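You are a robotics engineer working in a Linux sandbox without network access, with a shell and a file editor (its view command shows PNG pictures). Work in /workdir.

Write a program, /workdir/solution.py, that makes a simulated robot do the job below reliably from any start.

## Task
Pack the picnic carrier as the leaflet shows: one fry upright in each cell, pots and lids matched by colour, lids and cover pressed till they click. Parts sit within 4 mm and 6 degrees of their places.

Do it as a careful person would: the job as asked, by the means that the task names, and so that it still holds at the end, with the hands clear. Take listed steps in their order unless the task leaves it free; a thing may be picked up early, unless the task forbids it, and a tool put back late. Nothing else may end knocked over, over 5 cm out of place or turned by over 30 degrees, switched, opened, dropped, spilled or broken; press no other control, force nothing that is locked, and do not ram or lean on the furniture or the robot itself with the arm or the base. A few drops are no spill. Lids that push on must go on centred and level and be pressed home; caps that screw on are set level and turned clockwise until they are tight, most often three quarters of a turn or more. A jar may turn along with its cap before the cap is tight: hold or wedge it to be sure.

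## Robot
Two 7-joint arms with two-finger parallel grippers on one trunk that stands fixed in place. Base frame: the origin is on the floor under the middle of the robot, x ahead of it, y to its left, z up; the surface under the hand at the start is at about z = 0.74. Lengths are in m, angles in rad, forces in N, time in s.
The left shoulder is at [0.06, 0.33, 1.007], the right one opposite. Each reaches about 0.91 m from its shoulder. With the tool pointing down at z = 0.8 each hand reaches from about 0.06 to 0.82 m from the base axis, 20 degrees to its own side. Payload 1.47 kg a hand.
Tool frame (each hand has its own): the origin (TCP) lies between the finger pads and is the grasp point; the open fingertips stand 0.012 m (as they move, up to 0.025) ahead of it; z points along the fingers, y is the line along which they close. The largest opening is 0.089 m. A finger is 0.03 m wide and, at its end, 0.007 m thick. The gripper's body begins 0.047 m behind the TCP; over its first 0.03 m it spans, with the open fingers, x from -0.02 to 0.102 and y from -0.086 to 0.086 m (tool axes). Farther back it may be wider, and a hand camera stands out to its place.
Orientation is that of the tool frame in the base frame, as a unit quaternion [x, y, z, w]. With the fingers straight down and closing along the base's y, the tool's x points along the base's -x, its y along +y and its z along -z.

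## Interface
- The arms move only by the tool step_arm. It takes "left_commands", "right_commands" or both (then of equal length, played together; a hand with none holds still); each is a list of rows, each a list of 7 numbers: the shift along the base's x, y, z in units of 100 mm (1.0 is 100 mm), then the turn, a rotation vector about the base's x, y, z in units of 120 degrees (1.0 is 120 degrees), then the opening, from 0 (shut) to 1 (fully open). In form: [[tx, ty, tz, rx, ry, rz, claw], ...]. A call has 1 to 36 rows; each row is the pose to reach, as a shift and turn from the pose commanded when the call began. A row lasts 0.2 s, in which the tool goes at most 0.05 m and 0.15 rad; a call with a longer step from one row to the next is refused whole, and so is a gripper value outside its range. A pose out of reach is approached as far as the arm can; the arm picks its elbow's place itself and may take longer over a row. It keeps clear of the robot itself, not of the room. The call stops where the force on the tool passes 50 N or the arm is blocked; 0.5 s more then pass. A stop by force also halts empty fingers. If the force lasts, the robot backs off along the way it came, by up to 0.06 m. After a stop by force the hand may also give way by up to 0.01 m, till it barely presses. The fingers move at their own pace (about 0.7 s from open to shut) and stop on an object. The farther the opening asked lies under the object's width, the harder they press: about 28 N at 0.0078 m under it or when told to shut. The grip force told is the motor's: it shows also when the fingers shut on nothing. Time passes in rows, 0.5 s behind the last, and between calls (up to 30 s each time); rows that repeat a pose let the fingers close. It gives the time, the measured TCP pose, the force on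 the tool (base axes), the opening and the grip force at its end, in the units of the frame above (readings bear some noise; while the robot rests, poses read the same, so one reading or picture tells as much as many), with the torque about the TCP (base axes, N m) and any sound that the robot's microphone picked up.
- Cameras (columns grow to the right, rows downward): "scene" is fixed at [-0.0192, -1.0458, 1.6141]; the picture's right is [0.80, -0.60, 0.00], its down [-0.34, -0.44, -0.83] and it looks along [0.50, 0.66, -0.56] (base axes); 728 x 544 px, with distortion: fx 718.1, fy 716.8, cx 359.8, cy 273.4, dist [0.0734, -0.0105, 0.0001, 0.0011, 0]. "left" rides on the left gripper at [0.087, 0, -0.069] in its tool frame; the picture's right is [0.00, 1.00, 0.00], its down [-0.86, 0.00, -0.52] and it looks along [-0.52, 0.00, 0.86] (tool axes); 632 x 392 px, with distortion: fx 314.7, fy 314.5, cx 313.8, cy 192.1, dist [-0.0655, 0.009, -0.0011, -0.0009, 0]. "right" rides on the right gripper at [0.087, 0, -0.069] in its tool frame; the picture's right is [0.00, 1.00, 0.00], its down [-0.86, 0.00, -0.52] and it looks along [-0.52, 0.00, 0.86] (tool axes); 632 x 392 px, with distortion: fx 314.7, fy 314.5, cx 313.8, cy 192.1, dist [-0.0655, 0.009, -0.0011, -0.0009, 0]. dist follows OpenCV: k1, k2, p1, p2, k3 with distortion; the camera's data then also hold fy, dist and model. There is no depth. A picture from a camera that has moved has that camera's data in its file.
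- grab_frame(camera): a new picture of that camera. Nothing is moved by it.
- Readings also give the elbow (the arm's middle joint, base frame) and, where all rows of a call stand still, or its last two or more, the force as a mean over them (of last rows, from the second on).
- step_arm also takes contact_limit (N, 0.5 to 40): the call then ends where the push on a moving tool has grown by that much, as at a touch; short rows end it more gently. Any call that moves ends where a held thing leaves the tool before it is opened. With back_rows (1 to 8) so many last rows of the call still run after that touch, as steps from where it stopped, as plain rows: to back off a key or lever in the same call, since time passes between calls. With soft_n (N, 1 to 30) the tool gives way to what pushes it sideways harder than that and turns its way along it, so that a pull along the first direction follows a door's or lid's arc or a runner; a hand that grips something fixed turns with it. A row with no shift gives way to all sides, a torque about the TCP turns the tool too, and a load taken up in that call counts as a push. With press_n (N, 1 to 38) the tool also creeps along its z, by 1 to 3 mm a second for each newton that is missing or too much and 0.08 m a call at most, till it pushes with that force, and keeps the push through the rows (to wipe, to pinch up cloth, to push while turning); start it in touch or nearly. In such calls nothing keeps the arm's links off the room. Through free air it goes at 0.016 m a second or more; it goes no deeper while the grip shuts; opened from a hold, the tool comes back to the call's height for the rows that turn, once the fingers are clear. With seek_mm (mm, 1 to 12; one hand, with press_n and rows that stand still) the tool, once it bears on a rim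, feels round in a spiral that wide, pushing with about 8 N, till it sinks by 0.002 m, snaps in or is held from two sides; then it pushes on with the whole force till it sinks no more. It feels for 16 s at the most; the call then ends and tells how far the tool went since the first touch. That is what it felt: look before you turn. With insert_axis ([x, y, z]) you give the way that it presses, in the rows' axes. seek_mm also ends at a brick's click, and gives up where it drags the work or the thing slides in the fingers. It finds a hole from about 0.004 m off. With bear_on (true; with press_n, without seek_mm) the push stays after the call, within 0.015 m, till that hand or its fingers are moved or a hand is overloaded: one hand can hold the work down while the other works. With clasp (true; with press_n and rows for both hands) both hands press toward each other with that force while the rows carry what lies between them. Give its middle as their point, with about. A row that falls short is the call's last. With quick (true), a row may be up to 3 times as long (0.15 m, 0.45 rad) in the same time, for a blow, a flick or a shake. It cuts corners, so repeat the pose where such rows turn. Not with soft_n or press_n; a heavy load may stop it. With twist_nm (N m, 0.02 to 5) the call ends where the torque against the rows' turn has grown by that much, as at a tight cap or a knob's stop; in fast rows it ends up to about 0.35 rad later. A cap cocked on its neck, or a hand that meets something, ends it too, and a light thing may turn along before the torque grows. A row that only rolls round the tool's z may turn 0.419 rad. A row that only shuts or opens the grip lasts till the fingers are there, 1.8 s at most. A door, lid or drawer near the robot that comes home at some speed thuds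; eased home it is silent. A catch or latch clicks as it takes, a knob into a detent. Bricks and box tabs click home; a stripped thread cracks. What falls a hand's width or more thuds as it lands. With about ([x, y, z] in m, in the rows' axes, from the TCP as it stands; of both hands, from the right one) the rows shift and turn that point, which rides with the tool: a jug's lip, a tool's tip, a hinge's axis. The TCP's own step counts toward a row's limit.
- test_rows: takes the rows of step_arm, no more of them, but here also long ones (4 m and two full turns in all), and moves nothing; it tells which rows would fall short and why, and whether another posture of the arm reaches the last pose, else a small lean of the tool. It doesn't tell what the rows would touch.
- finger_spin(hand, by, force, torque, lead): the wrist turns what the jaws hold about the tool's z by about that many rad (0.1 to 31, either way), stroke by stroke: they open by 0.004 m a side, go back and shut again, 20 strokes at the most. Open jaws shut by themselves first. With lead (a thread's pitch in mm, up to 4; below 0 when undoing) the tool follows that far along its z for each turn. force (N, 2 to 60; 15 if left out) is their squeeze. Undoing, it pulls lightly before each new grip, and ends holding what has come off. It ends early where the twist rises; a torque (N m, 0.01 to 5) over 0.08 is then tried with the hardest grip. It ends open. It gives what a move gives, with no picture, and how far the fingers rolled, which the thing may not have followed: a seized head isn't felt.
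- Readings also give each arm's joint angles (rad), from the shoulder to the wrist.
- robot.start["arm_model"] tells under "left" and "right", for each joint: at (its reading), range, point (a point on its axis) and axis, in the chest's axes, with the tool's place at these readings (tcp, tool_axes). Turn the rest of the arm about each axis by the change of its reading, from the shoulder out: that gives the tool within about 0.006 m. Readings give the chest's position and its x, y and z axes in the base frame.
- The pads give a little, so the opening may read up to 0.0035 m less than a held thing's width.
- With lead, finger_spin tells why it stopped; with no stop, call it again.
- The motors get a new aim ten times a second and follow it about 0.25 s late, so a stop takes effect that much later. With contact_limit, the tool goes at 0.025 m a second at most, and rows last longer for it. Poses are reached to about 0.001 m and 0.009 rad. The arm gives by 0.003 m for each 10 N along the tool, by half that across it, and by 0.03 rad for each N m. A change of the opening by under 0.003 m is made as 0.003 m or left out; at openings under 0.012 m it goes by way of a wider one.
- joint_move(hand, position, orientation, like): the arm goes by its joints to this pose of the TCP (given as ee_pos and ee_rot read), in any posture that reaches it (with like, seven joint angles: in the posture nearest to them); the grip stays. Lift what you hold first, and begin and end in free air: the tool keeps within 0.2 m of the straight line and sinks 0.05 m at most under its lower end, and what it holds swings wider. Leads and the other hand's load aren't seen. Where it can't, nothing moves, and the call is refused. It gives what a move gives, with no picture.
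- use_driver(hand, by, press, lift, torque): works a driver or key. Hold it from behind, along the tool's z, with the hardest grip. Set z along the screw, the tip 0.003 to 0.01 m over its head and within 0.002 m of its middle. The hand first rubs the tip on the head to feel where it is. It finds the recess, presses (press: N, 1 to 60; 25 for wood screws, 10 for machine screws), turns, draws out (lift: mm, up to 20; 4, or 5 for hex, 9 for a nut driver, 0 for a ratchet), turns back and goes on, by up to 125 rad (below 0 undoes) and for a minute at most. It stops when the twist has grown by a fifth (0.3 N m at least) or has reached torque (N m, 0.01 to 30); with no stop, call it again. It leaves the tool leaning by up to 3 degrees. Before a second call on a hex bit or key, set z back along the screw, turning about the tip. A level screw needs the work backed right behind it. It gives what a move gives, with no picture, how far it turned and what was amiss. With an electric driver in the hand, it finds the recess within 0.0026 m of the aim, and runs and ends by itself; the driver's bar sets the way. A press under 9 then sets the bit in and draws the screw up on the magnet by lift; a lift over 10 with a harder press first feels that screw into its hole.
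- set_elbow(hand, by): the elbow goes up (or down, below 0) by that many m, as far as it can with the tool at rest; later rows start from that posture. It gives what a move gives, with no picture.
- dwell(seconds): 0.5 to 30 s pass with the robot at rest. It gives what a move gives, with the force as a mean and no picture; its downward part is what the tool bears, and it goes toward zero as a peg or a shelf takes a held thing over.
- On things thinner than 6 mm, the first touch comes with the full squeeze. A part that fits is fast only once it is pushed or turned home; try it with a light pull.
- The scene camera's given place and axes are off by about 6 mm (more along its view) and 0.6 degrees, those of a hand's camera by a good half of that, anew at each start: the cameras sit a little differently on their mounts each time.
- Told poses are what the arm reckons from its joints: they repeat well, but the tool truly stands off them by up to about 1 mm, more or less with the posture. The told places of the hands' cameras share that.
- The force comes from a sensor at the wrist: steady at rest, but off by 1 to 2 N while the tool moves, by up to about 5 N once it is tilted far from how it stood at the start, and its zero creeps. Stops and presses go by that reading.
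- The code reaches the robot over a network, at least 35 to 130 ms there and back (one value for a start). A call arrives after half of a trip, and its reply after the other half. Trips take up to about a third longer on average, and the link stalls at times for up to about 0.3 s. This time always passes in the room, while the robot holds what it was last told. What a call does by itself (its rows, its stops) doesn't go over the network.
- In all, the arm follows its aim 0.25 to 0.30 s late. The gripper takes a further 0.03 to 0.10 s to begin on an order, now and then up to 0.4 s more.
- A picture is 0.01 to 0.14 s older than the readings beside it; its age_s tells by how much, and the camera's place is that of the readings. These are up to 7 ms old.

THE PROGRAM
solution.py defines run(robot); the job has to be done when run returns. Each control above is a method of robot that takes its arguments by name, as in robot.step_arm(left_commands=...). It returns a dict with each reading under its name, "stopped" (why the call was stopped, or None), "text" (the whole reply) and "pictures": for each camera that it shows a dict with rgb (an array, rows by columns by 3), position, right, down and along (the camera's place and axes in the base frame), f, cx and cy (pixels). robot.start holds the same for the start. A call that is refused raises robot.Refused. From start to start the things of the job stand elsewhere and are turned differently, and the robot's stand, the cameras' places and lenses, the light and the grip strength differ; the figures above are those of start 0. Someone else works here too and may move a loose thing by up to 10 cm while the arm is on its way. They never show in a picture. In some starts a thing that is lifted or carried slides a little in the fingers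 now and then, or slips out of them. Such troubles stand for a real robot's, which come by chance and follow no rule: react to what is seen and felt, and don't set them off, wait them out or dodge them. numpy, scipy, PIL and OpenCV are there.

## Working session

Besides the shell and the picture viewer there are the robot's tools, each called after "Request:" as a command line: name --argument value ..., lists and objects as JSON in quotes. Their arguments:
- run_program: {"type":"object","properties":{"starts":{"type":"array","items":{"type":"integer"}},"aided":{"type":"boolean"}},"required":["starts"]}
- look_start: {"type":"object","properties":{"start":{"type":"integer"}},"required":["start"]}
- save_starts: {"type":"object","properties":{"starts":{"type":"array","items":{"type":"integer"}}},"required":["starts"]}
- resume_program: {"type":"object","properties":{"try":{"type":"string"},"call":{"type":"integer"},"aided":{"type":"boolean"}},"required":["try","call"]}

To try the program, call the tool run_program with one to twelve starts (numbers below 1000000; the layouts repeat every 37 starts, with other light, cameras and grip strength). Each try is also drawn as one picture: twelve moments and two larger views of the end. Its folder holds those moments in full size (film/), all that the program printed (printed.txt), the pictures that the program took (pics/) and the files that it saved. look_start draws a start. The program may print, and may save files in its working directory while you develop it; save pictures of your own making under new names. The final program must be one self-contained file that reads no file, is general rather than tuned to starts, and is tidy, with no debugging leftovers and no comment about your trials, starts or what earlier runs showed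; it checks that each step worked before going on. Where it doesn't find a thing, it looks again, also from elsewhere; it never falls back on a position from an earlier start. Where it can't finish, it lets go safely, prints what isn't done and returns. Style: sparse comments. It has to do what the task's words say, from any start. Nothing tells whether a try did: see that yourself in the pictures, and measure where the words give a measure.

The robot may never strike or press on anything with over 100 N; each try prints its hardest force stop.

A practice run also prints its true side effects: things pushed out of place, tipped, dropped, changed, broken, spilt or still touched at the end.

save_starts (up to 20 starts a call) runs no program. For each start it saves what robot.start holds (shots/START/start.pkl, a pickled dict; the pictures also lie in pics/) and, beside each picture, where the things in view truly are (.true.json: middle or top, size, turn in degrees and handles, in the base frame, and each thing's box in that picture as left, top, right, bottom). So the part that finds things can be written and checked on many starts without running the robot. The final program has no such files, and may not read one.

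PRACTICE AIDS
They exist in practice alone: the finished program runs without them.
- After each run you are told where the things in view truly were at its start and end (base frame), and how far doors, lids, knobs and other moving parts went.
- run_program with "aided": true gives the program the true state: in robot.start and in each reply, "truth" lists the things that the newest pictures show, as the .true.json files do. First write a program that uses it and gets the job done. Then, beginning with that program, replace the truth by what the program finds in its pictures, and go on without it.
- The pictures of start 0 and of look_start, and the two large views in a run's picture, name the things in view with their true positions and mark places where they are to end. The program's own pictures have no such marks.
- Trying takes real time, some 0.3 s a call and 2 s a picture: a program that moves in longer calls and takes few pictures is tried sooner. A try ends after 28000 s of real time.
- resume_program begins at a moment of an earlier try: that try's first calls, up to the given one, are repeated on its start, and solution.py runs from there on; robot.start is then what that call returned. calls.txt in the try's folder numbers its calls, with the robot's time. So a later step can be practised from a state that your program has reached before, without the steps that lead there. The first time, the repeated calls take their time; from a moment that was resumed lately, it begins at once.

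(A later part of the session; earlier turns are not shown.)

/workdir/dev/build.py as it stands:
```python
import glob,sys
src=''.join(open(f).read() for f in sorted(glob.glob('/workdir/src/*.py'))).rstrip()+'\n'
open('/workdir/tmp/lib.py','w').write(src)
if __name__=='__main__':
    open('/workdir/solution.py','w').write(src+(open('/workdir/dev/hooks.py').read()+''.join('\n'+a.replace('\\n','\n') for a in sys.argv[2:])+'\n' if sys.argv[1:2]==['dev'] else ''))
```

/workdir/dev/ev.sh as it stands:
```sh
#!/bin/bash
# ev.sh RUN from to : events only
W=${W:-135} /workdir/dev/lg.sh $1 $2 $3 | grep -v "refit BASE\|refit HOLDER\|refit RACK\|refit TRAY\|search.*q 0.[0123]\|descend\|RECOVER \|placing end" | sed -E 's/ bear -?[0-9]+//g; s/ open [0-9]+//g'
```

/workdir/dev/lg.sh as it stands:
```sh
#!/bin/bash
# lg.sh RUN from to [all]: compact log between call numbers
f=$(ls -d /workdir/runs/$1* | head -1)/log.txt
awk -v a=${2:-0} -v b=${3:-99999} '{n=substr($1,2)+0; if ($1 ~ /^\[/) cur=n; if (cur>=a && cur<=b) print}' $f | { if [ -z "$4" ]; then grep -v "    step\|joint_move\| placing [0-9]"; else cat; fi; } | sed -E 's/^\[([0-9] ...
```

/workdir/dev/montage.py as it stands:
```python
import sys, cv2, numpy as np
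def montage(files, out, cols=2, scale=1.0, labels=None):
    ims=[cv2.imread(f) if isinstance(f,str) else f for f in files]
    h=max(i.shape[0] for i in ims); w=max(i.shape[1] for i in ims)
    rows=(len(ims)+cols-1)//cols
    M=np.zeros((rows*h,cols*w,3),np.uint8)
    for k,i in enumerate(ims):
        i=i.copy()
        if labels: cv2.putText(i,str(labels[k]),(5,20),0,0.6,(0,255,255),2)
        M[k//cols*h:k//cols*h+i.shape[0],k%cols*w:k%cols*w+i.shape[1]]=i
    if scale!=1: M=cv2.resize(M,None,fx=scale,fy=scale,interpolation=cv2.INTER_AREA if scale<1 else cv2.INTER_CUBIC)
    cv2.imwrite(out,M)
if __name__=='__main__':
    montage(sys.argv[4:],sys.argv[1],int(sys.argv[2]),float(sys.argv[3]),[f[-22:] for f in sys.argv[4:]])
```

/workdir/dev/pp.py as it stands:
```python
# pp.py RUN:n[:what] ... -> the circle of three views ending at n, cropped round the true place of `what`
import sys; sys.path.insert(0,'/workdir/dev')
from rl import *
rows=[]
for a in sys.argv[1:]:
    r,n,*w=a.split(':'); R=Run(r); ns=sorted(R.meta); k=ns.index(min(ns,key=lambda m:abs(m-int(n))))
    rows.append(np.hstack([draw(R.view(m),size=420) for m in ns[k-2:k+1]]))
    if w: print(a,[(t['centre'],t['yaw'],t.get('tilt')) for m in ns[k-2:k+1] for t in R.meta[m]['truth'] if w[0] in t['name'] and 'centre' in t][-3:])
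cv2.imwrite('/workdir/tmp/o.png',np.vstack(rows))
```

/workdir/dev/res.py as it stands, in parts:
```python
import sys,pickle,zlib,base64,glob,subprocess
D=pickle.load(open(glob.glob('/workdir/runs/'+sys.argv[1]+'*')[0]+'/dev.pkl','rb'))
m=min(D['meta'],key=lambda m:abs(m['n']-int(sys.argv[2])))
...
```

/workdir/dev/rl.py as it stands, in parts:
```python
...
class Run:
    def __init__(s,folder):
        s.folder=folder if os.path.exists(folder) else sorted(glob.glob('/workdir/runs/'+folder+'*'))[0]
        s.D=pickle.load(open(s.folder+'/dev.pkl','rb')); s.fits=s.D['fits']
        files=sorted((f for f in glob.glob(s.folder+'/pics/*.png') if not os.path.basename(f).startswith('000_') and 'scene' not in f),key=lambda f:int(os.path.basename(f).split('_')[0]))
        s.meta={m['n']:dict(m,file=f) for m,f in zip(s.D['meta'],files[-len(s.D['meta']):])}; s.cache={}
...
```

```bash
cd /workdir && sed -i "s|s.folder=folder if os.path.exists(folder) else sorted(glob.glob('/workdir/runs/'+folder+'\*'))\[0\]|s.folder=folder if os.path.exists(folder) else '/workdir/runs/'+folder|" dev/rl.py && sed -i 's|f=$(ls -d /workdir/runs/$1\* \| head -1)/log.txt|f=/workdir/runs/$1/log.txt|' dev/lg.sh && sed -i "s|glob.glob('/workdir/runs/'+sys.argv\[1\]+'\*')\[0\]|'/workdir/runs/'+sys.argv[1]|" dev/res.py && python dev/pp.py 021_start1:977:short 021_start16:799:long 021_start26:410:short 021_start34:863:short; dev/ev.sh 021_start26 397 445; echo; dev/ev.sh 021_start34 573 755 | grep -v "refit\|grip SHORT"
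```

```text
021_start1:977:short [([0.488, 0.081, 0.783], -69.0, 0), ([0.511, -0.036, 0.775], 173.0, 0), ([0.488, 0.081, 0.783], -69.0, 0)]
021_start16:799:long [([0.6, 0.196, 0.773], -94.0, 90), ([0.6, 0.196, 0.773], -94.0, 90), ([0.6, 0.196, 0.773], -94.0, 90)]
021_start26:410:short [([0.625, 0.224, 0.771], -100.0, 0), ([0.657, 0.212, 0.783], -94.0, 0), ([0.625, 0.224, 0.771], -100.0, 0)]
021_start34:863:short [([0.608, 0.295, 0.771], -67.0, 5), ([0.692, 0.246, 0.741], -71.0, 90), ([0.608, 0.295, 0.771], -67.0, 5)]
397 INJECT short divider row 2
399 TROUBLE the short divider left the fingers
438 search SHORT 8 1 q 0.46 (411.5 -358.6 740.9 yaw 0.4 tilt 90.0)
438 search SHORT 8 1 q 0.42 (712.3 177.1 748.8 yaw 92.4 tilt 84.2)
438 RECOVERED (411.5 -358.6 740.9 yaw 0.4 tilt 90.0)
438 DRAG short divider (411.5 -358.6 740.9 yaw 0.4 tilt 90.0)
442 TROUBLE no grip on the short divider

573 INJECT short divider row 3
575 TROUBLE the short divider left the fingers
586 RECOVERED (662.0 269.1 747.7 yaw -75.1 tilt 0.7)
586 plan left cost 2.2 w 3 pick[0.1 lean -1 slack 116] place[0.3 lean -0 slack 130 seat 0 drop 14]
593 plan left cost 2.2 w 3 pick[0.1 lean -1 slack 116] place[0.3 lean -0 slack 163 seat 1 drop 14]
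597 took w 2.9 q [0.1 0.6 0 1.6 0 0.9 1.9]
644 insert False
644 placing NONE
644 insert False
672 insert False
686 search SHORT 3 1 q 0.82 (668.5 236.3 742.7 yaw 109.5 tilt 90.0)
686 RECOVERED (668.5 236.3 742.7 yaw 109.5 tilt 90.0)
686 plan left cost 21.7 w 50 pick[4.3 lean -30 slack 137] place[7.5 lean 60 slack 283 seat None drop 0
687 test: left hand would fall short: row 13, 14, 15, 16, 17, 18, 19, 20, 21, 22, 23, 24, 25 (row 13: joint 7 at its end (1 is at the s
688 test: left hand would fall short: row 25, 26, 27, 28, 29, 30, 31, 32, 33, 34, 35, 36 (row 25: joint 7 at its end (1 is at the shoul
688 plan left cost 25.7 w 50 pick[8.3 lean -30 slack 137] place[7.5 lean 60 slack 283 seat None drop 0
689 test: left hand would fall short: row 13, 14, 15, 16, 17, 18, 19, 20, 21, 22, 23, 24, 25 (row 13: joint 7 at its end (1 is at the s
690 test: left hand would fall short: row 25, 26, 27, 28, 29, 30, 31, 32, 33, 34, 35, 36 (row 25: joint 7 at its end (1 is at the shoul
690 plan left cost 29.7 w 50 pick[12.3 lean -30 slack 137] place[7.5 lean 60 slack 283 seat None drop 
691 test: left hand would fall short: row 13, 14, 15, 16, 17, 18, 19, 20, 21, 22, 23, 24, 25 (row 13: joint 7 at its end (1 is at the s
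692 test: left hand would fall short: row 25, 26, 27, 28, 29, 30, 31, 32, 33, 34, 35, 36 (row 25: joint 7 at its end (1 is at the shoul
692 plan left cost 33.7 w 50 pick[16.3 lean -30 slack 137] place[7.5 lean 60 slack 283 seat None drop 
693 test: left hand would fall short: row 13, 14, 15, 16, 17, 18, 19, 20, 21, 22, 23, 24, 25 (row 13: joint 7 at its end (1 is at the s
694 test: left hand would fall short: row 25, 26, 27, 28, 29, 30, 31, 32, 33, 34, 35, 36 (row 25: joint 7 at its end (1 is at the shoul
694 plan left cost 37.7 w 50 pick[20.3 lean -30 slack 137] place[7.5 lean 60 slack 283 seat None drop 
695 test: left hand would fall short: row 13, 14, 15, 16, 17, 18, 19, 20, 21, 22, 23, 24, 25 (row 13: joint 7 at its end (1 is at the s
696 test: left hand would fall short: row 25, 26, 27, 28, 29, 30, 31, 32, 33, 34, 35, 36 (row 25: joint 7 at its end (1 is at the shoul
696 plan left cost 41.7 w 50 pick[24.3 lean -30 slack 137] place[7.5 lean 60 slack 283 seat None drop 
697 test: left hand would fall short: row 13, 14, 15, 16, 17, 18, 19, 20, 21, 22, 23, 24, 25 (row 13: joint 7 at its end (1 is at the s
698 test: left hand would fall short: row 25, 26, 27, 28, 29, 30, 31, 32, 33, 34, 35, 36 (row 25: joint 7 at its end (1 is at the shoul
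698 plan left cost 45.7 w 50 pick[28.3 lean -30 slack 137] place[7.5 lean 60 slack 283 seat None drop 
699 test: left hand would fall short: row 13, 14, 15, 16, 17, 18, 19, 20, 21, 22, 23, 24, 25 (row 13: joint 7 at its end (1 is at the s
700 test: left hand would fall short: row 25, 26, 27, 28, 29, 30, 31, 32, 33, 34, 35, 36 (row 25: joint 7 at its end (1 is at the shoul
700 plan left cost 49.7 w 50 pick[32.3 lean -30 slack 137] place[7.5 lean 60 slack 283 seat None drop 
701 test: left hand would fall short: row 13, 14, 15, 16, 17, 18, 19, 20, 21, 22, 23, 24, 25 (row 13: joint 7 at its end (1 is at the s
702 test: left hand would fall short: row 25, 26, 27, 28, 29, 30, 31, 32, 33, 34, 35, 36 (row 25: joint 7 at its end (1 is at the shoul
702 TROUBLE no way to the short divider
703 plan left cost 53.7 w 50 pick[36.3 lean -30 slack 137] place[7.5 lean 60 slack 283 seat None drop 
704 test: left hand would fall short: row 13, 14, 15, 16, 17, 18, 19, 20, 21, 22, 23, 24, 25 (row 13: joint 7 at its end (1 is at the s
705 test: left hand would fall short: row 25, 26, 27, 28, 29, 30, 31, 32, 33, 34, 35, 36 (row 25: joint 7 at its end (1 is at the shoul
705 plan left cost 57.7 w 50 pick[40.3 lean -30 slack 137] place[7.5 lean 60 slack 283 seat None drop 
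706 test: left hand would fall short: row 13, 14, 15, 16, 17, 18, 19, 20, 21, 22, 23, 24, 25 (row 13: joint 7 at its end (1 is at the s
707 test: left hand would fall short: row 25, 26, 27, 28, 29, 30, 31, 32, 33, 34, 35, 36 (row 25: joint 7 at its end (1 is at the shoul
707 plan left cost 61.7 w 50 pick[44.3 lean -30 slack 137] place[7.5 lean 60 slack 283 seat None drop 
708 test: left hand would fall short: row 13, 14, 15, 16, 17, 18, 19, 20, 21, 22, 23, 24, 25 (row 13: joint 7 at its end (1 is at the s
709 test: left hand would fall short: row 25, 26, 27, 28, 29, 30, 31, 32, 33, 34, 35, 36 (row 25: joint 7 at its end (1 is at the shoul
709 plan left cost 65.7 w 50 pick[48.3 lean -30 slack 137] place[7.5 lean 60 slack 283 seat None drop 
710 test: left hand would fall short: row 13, 14, 15, 16, 17, 18, 19, 20, 21, 22, 23, 24, 25 (row 13: joint 7 at its end (1 is at the s
711 test: left hand would fall short: row 25, 26, 27, 28, 29, 30, 31, 32, 33, 34, 35, 36 (row 25: joint 7 at its end (1 is at the shoul
711 plan left cost 69.7 w 50 pick[52.3 lean -30 slack 137] place[7.5 lean 60 slack 283 seat None drop 
712 test: left hand would fall short: row 13, 14, 15, 16, 17, 18, 19, 20, 21, 22, 23, 24, 25 (row 13: joint 7 at its end (1 is at the s
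713 test: left hand would fall short: row 25, 26, 27, 28, 29, 30, 31, 32, 33, 34, 35, 36 (row 25: joint 7 at its end (1 is at the shoul
713 plan left cost 73.7 w 50 pick[56.3 lean -30 slack 137] place[7.5 lean 60 slack 283 seat None drop 
714 test: left hand would fall short: row 13, 14, 15, 16, 17, 18, 19, 20, 21, 22, 23, 24, 25 (row 13: joint 7 at its end (1 is at the s
715 test: left hand would fall short: row 25, 26, 27, 28, 29, 30, 31, 32, 33, 34, 35, 36 (row 25: joint 7 at its end (1 is at the shoul
715 plan left cost 77.7 w 50 pick[60.3 lean -30 slack 137] place[7.5 lean 60 slack 283 seat None drop 
716 test: left hand would fall short: row 13, 14, 15, 16, 17, 18, 19, 20, 21, 22, 23, 24, 25 (row 13: joint 7 at its end (1 is at the s
717 test: left hand would fall short: row 25, 26, 27, 28, 29, 30, 31, 32, 33, 34, 35, 36 (row 25: joint 7 at its end (1 is at the shoul
717 plan left cost 81.7 w 50 pick[64.3 lean -30 slack 137] place[7.5 lean 60 slack 283 seat None drop 
718 test: left hand would fall short: row 13, 14, 15, 16, 17, 18, 19, 20, 21, 22, 23, 24, 25 (row 13: joint 7 at its end (1 is at the s
719 test: left hand would fall short: row 25, 26, 27, 28, 29, 30, 31, 32, 33, 34, 35, 36 (row 25: joint 7 at its end (1 is at the shoul
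719 TROUBLE no way to the short divider
720 plan left cost 85.7 w 50 pick[68.3 lean -30 slack 137] place[7.5 lean 60 slack 283 seat None drop 
721 test: left hand would fall short: row 13, 14, 15, 16, 17, 18, 19, 20, 21, 22, 23, 24, 25 (row 13: joint 7 at its end (1 is at the s
722 test: left hand would fall short: row 25, 26, 27, 28, 29, 30, 31, 32, 33, 34, 35, 36 (row 25: joint 7 at its end (1 is at the shoul
722 plan left cost 89.7 w 50 pick[72.3 lean -30 slack 137] place[7.5 lean 60 slack 283 seat None drop 
723 test: left hand would fall short: row 13, 14, 15, 16, 17, 18, 19, 20, 21, 22, 23, 24, 25 (row 13: joint 7 at its end (1 is at the s
724 test: left hand would fall short: row 25, 26, 27, 28, 29, 30, 31, 32, 33, 34, 35, 36 (row 25: joint 7 at its end (1 is at the shoul
724 plan left cost 93.7 w 50 pick[76.3 lean -30 slack 137] place[7.5 lean 60 slack 283 seat None drop 
725 test: left hand would fall short: row 13, 14, 15, 16, 17, 18, 19, 20, 21, 22, 23, 24, 25 (row 13: joint 7 at its end (1 is at the s
726 test: left hand would fall short: row 25, 26, 27, 28, 29, 30, 31, 32, 33, 34, 35, 36 (row 25: joint 7 at its end (1 is at the shoul
726 plan left cost 97.7 w 50 pick[80.3 lean -30 slack 137] place[7.5 lean 60 slack 283 seat None drop 
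727 test: left hand would fall short: row 13, 14, 15, 16, 17, 18, 19, 20, 21, 22, 23, 24, 25 (row 13: joint 7 at its end (1 is at the s
728 test: left hand would fall short: row 25, 26, 27, 28, 29, 30, 31, 32, 33, 34, 35, 36 (row 25: joint 7 at its end (1 is at the shoul
728 plan left cost 101.7 w 50 pick[84.3 lean -30 slack 137] place[7.5 lean 60 slack 283 seat None drop
729 test: left hand would fall short: row 13, 14, 15, 16, 17, 18, 19, 20, 21, 22, 23, 24, 25 (row 13: joint 7 at its end (1 is at the s
730 test: left hand would fall short: row 25, 26, 27, 28, 29, 30, 31, 32, 33, 34, 35, 36 (row 25: joint 7 at its end (1 is at the shoul
730 plan left cost 105.7 w 50 pick[88.3 lean -30 slack 137] place[7.5 lean 60 slack 283 seat None drop
731 test: left hand would fall short: row 13, 14, 15, 16, 17, 18, 19, 20, 21, 22, 23, 24, 25 (row 13: joint 7 at its end (1 is at the s
732 test: left hand would fall short: row 25, 26, 27, 28, 29, 30, 31, 32, 33, 34, 35, 36 (row 25: joint 7 at its end (1 is at the shoul
732 plan left cost 109.7 w 50 pick[92.3 lean -30 slack 137] place[7.5 lean 60 slack 283 seat None drop
733 test: left hand would fall short: row 13, 14, 15, 16, 17, 18, 19, 20, 21, 22, 23, 24, 25 (row 13: joint 7 at its end (1 is at the s
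734 test: left hand would fall short: row 25, 26, 27, 28, 29, 30, 31, 32, 33, 34, 35, 36 (row 25: joint 7 at its end (1 is at the shoul
734 plan left cost 113.7 w 50 pick[96.3 lean -30 slack 137] place[7.5 lean 60 slack 283 seat None drop
735 test: left hand would fall short: row 13, 14, 15, 16, 17, 18, 19, 20, 21, 22, 23, 24, 25 (row 13: joint 7 at its end (1 is at the s
736 test: left hand would fall short: row 25, 26, 27, 28, 29, 30, 31, 32, 33, 34, 35, 36 (row 25: joint 7 at its end (1 is at the shoul
736 TROUBLE no way to the short divider
737 plan left cost 117.7 w 50 pick[100.3 lean -30 slack 137] place[7.5 lean 60 slack 283 seat None dro
738 test: left hand would fall short: row 13, 14, 15, 16, 17, 18, 19, 20, 21, 22, 23, 24, 25 (row 13: joint 7 at its end (1 is at the s
739 test: left hand would fall short: row 25, 26, 27, 28, 29, 30, 31, 32, 33, 34, 35, 36 (row 25: joint 7 at its end (1 is at the shoul
739 plan left cost 121.7 w 50 pick[104.3 lean -30 slack 137] place[7.5 lean 60 slack 283 seat None dro
740 test: left hand would fall short: row 13, 14, 15, 16, 17, 18, 19, 20, 21, 22, 23, 24, 25 (row 13: joint 7 at its end (1 is at the s
741 test: left hand would fall short: row 25, 26, 27, 28, 29, 30, 31, 32, 33, 34, 35, 36 (row 25: joint 7 at its end (1 is at the shoul
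741 plan left cost 125.7 w 50 pick[108.3 lean -30 slack 137] place[7.5 lean 60 slack 283 seat None dro
742 test: left hand would fall short: row 13, 14, 15, 16, 17, 18, 19, 20, 21, 22, 23, 24, 25 (row 13: joint 7 at its end (1 is at the s
743 test: left hand would fall short: row 25, 26, 27, 28, 29, 30, 31, 32, 33, 34, 35, 36 (row 25: joint 7 at its end (1 is at the shoul
743 plan left cost 129.7 w 50 pick[112.3 lean -30 slack 137] place[7.5 lean 60 slack 283 seat None dro
744 test: left hand would fall short: row 13, 14, 15, 16, 17, 18, 19, 20, 21, 22, 23, 24, 25 (row 13: joint 7 at its end (1 is at the s
745 test: left hand would fall short: row 25, 26, 27, 28, 29, 30, 31, 32, 33, 34, 35, 36 (row 25: joint 7 at its end (1 is at the shoul
745 plan left cost 133.7 w 50 pick[116.3 lean -30 slack 137] place[7.5 lean 60 slack 283 seat None dro
746 test: left hand would fall short: row 13, 14, 15, 16, 17, 18, 19, 20, 21, 22, 23, 24, 25 (row 13: joint 7 at its end (1 is at the s
747 test: left hand would fall short: row 25, 26, 27, 28, 29, 30, 31, 32, 33, 34, 35, 36 (row 25: joint 7 at its end (1 is at the shoul
747 plan left cost 137.7 w 50 pick[120.3 lean -30 slack 137] place[7.5 lean 60 slack 283 seat None dro
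748 test: left hand would fall short: row 13, 14, 15, 16, 17, 18, 19, 20, 21, 22, 23, 24, 25 (row 13: joint 7 at its end (1 is at the s
749 test: left hand would fall short: row 25, 26, 27, 28, 29, 30, 31, 32, 33, 34, 35, 36 (row 25: joint 7 at its end (1 is at the shoul
749 plan left cost 141.7 w 50 pick[124.3 lean -30 slack 137] place[7.5 lean 60 slack 283 seat None dro
750 test: left hand would fall short: row 13, 14, 15, 16, 17, 18, 19, 20, 21, 22, 23, 24, 25 (row 13: joint 7 at its end (1 is at the s
751 test: left hand would fall short: row 25, 26, 27, 28, 29, 30, 31, 32, 33, 34, 35, 36 (row 25: joint 7 at its end (1 is at the shoul
751 plan left cost 145.7 w 50 pick[128.3 lean -30 slack 137] place[7.5 lean 60 slack 283 seat None dro
752 test: left hand would fall short: row 13, 14, 15, 16, 17, 18, 19, 20, 21, 22, 23, 24, 25 (row 13: joint 7 at its end (1 is at the s
753 test: left hand would fall short: row 25, 26, 27, 28, 29, 30, 31, 32, 33, 34, 35, 36 (row 25: joint 7 at its end (1 is at the shoul
753 TROUBLE no way to the short divider
753 FAILED short divider
754 PACK short divider (595.1 288.2 747.1 yaw -67.0 tilt 0.0)
754 plan left cost 2.2 w 3 pick[0.1 lean -0 slack 187] place[0.3 lean 0 slack 132 seat 0 drop 14]
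```

View /workdir/tmp/o.png

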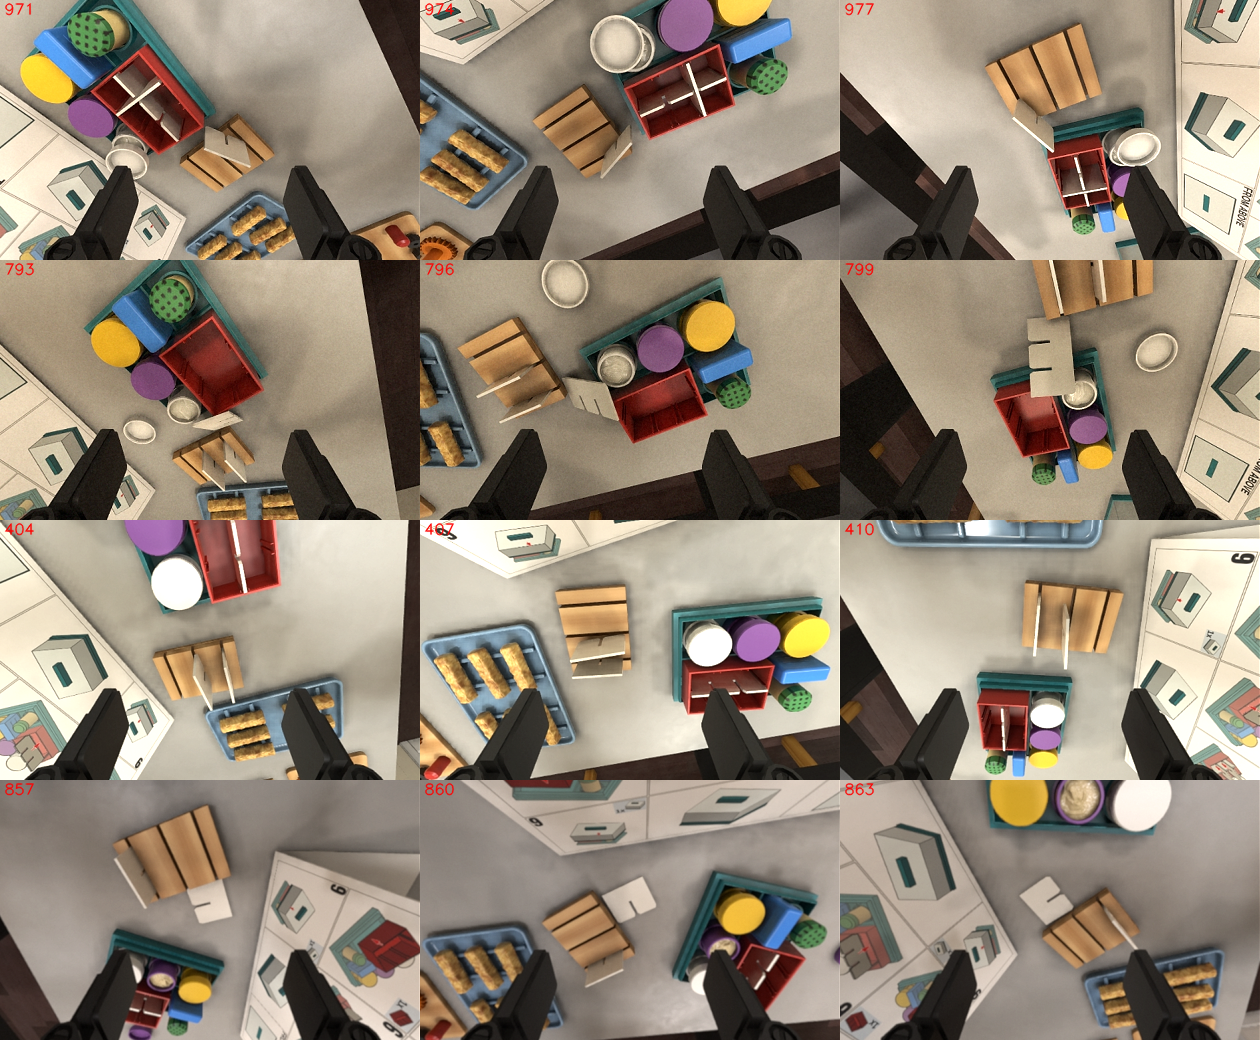

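```bash
cd /workdir && sed -i 's/|placing end"/|placing end\\|test:"/' dev/ev.sh; dev/lg.sh 021_start34 586 672 | grep "descend\|grip SH\|refit SH" | cut -c1-90 | awk 'NR<14 || /descend/' | paste - - | cut -c1-170; dev/ev.sh 021_start34 229 355 | grep -v "refit [yw]"| cut -c1-110; python dev/rl.py 021_start34 3 420 603:f 612:f 656:f 242:purplelid 291:purplelid 320:purplelid
```

```text
593 refit SHORT q 0.53 d [0 -0.2 0] 	596 descend short 0.3
602 grip SHORT q 0.44 d [-0.5 -0.1 -0.2] 	602 grip SHORT q 0.73 d [-6.6 -0.1 -0.8] r [0 -21.3 0] err [13.3 -0.2 -2.4]
606 grip SHORT q 0.54 d [-0.1 0 0] err [13.5 -0.3 -3.2]	606 grip SHORT q 0.62 d [5.5 -0.1 4.4] r [0 12.3 0] 
607 descend short 45.9	612 grip SHORT q 0.58 d [-0.2 0 -0.1] err [14.3 0.1 -1.8]
612 grip SHORT q 0.87 d [-5.2 0 -2] r [0 -10.9 0] err [9.3 0.1 -3.8]	616 grip SHORT q 0.88 d [-0.1 0 0] err [9.8 0.5 -3]
617 descend short 22.5	620 grip SHORT q 0.82 d [0.4 0 0.3] err [9.4 0.8 -2.7]
621 descend short 21.8	625 descend short 23.7
629 descend short 21.7	633 descend short 22.7
638 descend short 20.6	643 descend short 24.4
651 descend short 13.1	655 descend short 13.0
660 descend short 13.2	665 descend short 12.8
670 descend short 12.9	
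229 INJECT purple lid row 16
231 TROUBLE the purple lid left the fingers
242 refit ICE q 0.90 d [-0.3 0.3 0] r [0 0 -0.3] err [0.1 -0.3 1.1]
242 search purplelid 3 3 q 0.78 (581.0 53.8 746.5 yaw -0.7 tilt 4.6)
242 search purplelid 3 3 q 0.80 (579.6 54.8 765.4 yaw 2.9 tilt 168.2)
242 RECOVERED (581.0 53.8 746.5 yaw -0.7 tilt 4.6)
242 DRAG purple lid (581.0 53.8 746.5 yaw -0.7 tilt 4.6)
246 TROUBLE no grip on the purple lid
257 refit SHAKER q 0.76 d [0.2 1.8 0] err [-0.9 0 1.1]
257 refit ICE q 0.85 d [0.3 0 0.1] r [0 0 -0.4] err [0.3 -0.3 1.2]
257 search purplelid 3 3 q 0.75 (575.6 64.0 766.8 yaw -1.4 tilt 168.1)
257 search purplelid 3 3 q 0.73 (575.8 64.5 750.3 yaw 2.0 tilt 7.5)
257 search purplelid 3 3 q 0.50 (576.0 64.2 770.5 yaw 3.3 tilt 154.4)
257 RECOVERED (575.6 64.0 766.8 yaw -1.4 tilt 168.1)
257 plan left cost 8.4 w 50 pick[1.1 lean -20 slack 157] place[4.3 lean 60 slack 277 seat None drop 0.0
272 refit purplelid q 0.70 d [-0.5 -0.2 0.5] r [-0.1 -1.9 -0.1] 
272 refit purplelid q 0.70 d [0 0 0.1] r [-0.1 -0.7 -0.1] 
272 plan left cost 8.3 w 50 pick[1.1 lean -20 slack 168] place[4.2 lean 60 slack 277 seat None drop 0.0
276 took w 49.6 q [0.1 0.6 0.3 1.9 0.3 0.6 1.1]
282 plan right cost 9.0 w 50 pick[2.5 lean 45 slack 122] place[3.2 lean -45 slack 48 seat 0 drop 3]
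291 refit purplelid q 0.21 d [5.8 -6.2 0] r [0 0 1] 
291 refit purplelid q 0.22 d [6.1 -6 0] r [0 0 0.4] 
291 TROUBLE the purple lid is not where it was
302 refit SHAKER q 0.88 d [0.1 -0.4 -0.1] err [-0.8 -0.4 2.3]
302 search purplelid 3 3 q 0.76 (532.7 -87.4 753.6 yaw -0.3 tilt 180.0)
302 RECOVERED (532.7 -87.4 753.6 yaw -0.3 tilt 180.0)
302 plan right cost 10.5 w 50 pick[4.0 lean 60 slack 143] place[1.1 lean -30 slack 146 seat None drop
306 refit purplelid q 0.76 d [0.5 1.3 0.1] 
306 refit purplelid q 0.76 d [0 0 0.1] 
306 plan right cost 9.8 w 50 pick[4.0 lean 60 slack 143] place[1.3 lean -30 slack 38 seat None drop 0.
310 took w 50.9 q [1.2 0.9 -0.4 1.7 -0.7 1.1 2.4]
315 plan right cost 7.9 w 50 pick[2.3 lean 45 slack 325] place[3.2 lean -45 slack 48 seat 0 drop 3]
320 refit purplelid q 0.15 d [-4 -6.4 0] r [0 0 -2.1] 
320 refit SHAKER q 0.82 d [-1.4 1.6 0] err [-2.2 1.2 2.3]
320 refit purplelid q 0.14 d [-4 -6.7 0] r [0 0 -2.3] 
320 TROUBLE the purple lid is not where it was
333 refit SHAKER q 0.84 d [1.4 -1.4 -0.1] err [-0.8 -0.2 2.3]
333 search purplelid 3 3 q 0.75 (509.1 -96.4 753.6 yaw 3.4 tilt 180.0)
333 RECOVERED (509.1 -96.4 753.6 yaw 3.4 tilt 180.0)
333 plan right cost 10.5 w 50 pick[4.0 lean 60 slack 122] place[1.1 lean -30 slack 146 seat None dro
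337 refit purplelid q 0.77 d [0.6 1.2 0.1] 
337 refit purplelid q 0.77 d [0 0 0.1] 
337 plan right cost 9.5 w 50 pick[1.0 lean -30 slack 221] place[4.1 lean 60 slack 189 seat None drop 
341 took w 50.6 q [-0.2 0.5 0.5 2.1 0.4 0.6 1.2]
345 plan right cost 8.6 w 50 pick[1.0 lean -30 slack 133] place[4.6 lean 60 slack 47 seat 0 drop 3]
352 refit purplelid q 0.10 d [9.2 -4.4 -0.1] r [0 0 -0.7] 
352 search purplelid 1 1 q 0.41 (563.5 -104.3 767.7 yaw -150.1 tilt 90.0)
352 refit purplelid q 0.09 d [9.1 -4.6 -0.1] r [0 0 -0.8] 
352 TROUBLE the purple lid is not where it was
352 FAILED purple lid
353 PACK yellow lid (430.6 -147.1 742.4 yaw 0.1 tilt 0.0)
353 plan left cost 4.5 w 50 pick[0.0 lean 0 slack 121] place[0.6 lean -0 slack 74 seat 0 drop 3]
```

View /workdir/tmp/o.png

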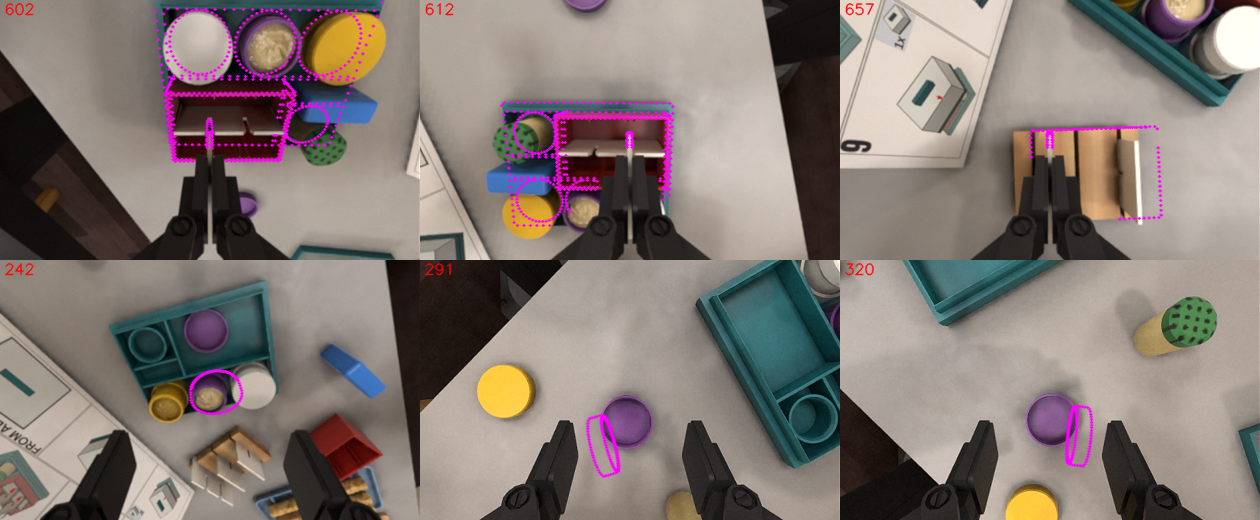

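```bash
cd /workdir && f() { dev/ev.sh $1 $2 $3 | grep -E "TROUBLE|RECOVERED|plan|insert|press|inspect|FAILED" | sed -E 's/ w [0-9]+//; s/ slack [0-9]+//g; s/ drop [0-9.]+//' | cut -c1-120 | awk '{k=$2$3$4} k!=p{print} {p=k}'; }; f 021_start1 160 470 | head -32; echo; f 021_start16 148 400 | head -24; python dev/rl.py 021_start1 3 420 175:whitelid 234:whitelid 465:whitelid; cp tmp/o.png tmp/o1.png; python dev/rl.py 021_start16 3 420 161:whitelid 216:whitelid 235:whitelid; python -c "
import cv2,numpy as np; cv2.imwrite('tmp/o.png',np.vstack([cv2.imread('tmp/o1.png'),cv2.imread('tmp/o.png')]))"
```

```text
164 TROUBLE the white lid left the fingers
175 RECOVERED (484.2 -181.6 771.7 yaw 0.8 tilt 164.0)
175 plan right cost 7.7 pick[1.4 lean 30] place[2.3 lean -45 seat None drop 
190 plan left cost 7.0 pick[1.3 lean -31] place[2.3 lean 45 seat None
216 plan right cost 8.9 pick[2.5 lean 45] place[3.2 lean -45 seat 0]
223 TROUBLE the white lid is not where it was
235 RECOVERED (409.7 -372.7 742.2 yaw -1.0 tilt 0.0)
235 plan right cost 4.1 pick[0.4 lean -0] place[0.6 lean -0 seat 0]
282 insert False
298 RECOVERED (409.7 -372.6 742.3 yaw 0.1 tilt 0.0)
298 plan right cost 4.1 pick[0.4 lean -0] place[0.6 lean 0 seat 0]
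345 insert False
361 RECOVERED (410.1 -370.4 742.3 yaw -0.2 tilt 0.0)
361 plan right cost 4.1 pick[0.4 lean -0] place[0.6 lean -0 seat 0]
408 insert False
424 RECOVERED (409.9 -370.7 742.3 yaw 0.0 tilt 0.0)
424 plan right cost 4.1 pick[0.4 lean -0] place[0.6 lean 0 seat 0]
457 insert True
462 press 24 proud -3.0 clicks [0, 0]
465 press 34 proud -2.9 clicks [0, 0]
465 TROUBLE the white lid does not sit right

150 TROUBLE the white lid left the fingers
161 RECOVERED (532.5 -86.5 769.6 yaw 4.0 tilt 164.0)
161 plan right cost 6.9 pick[2.4 lean 44] place[1.2 lean -30 seat None
198 TROUBLE the grip on the white lid missed
201 plan right cost 9.8 pick[4.2 lean 60] place[2.4 lean -30 seat 0]
205 TROUBLE the white lid is not where it was
217 RECOVERED (502.5 -208.6 739.8 yaw -0.7 tilt 0.0)
217 plan left cost 4.6 pick[0.0 lean -0] place[0.7 lean 0 seat 0]
266 insert False
270 plan left cost 3.7 pick[0.0 lean -0] place[0.6 lean 0 seat 0]
317 insert False
321 plan left cost 3.7 pick[0.0 lean -0] place[0.6 lean -0 seat 0]
368 insert False
372 plan left cost 3.7 pick[0.0 lean -0] place[0.6 lean 0 seat 0]
```

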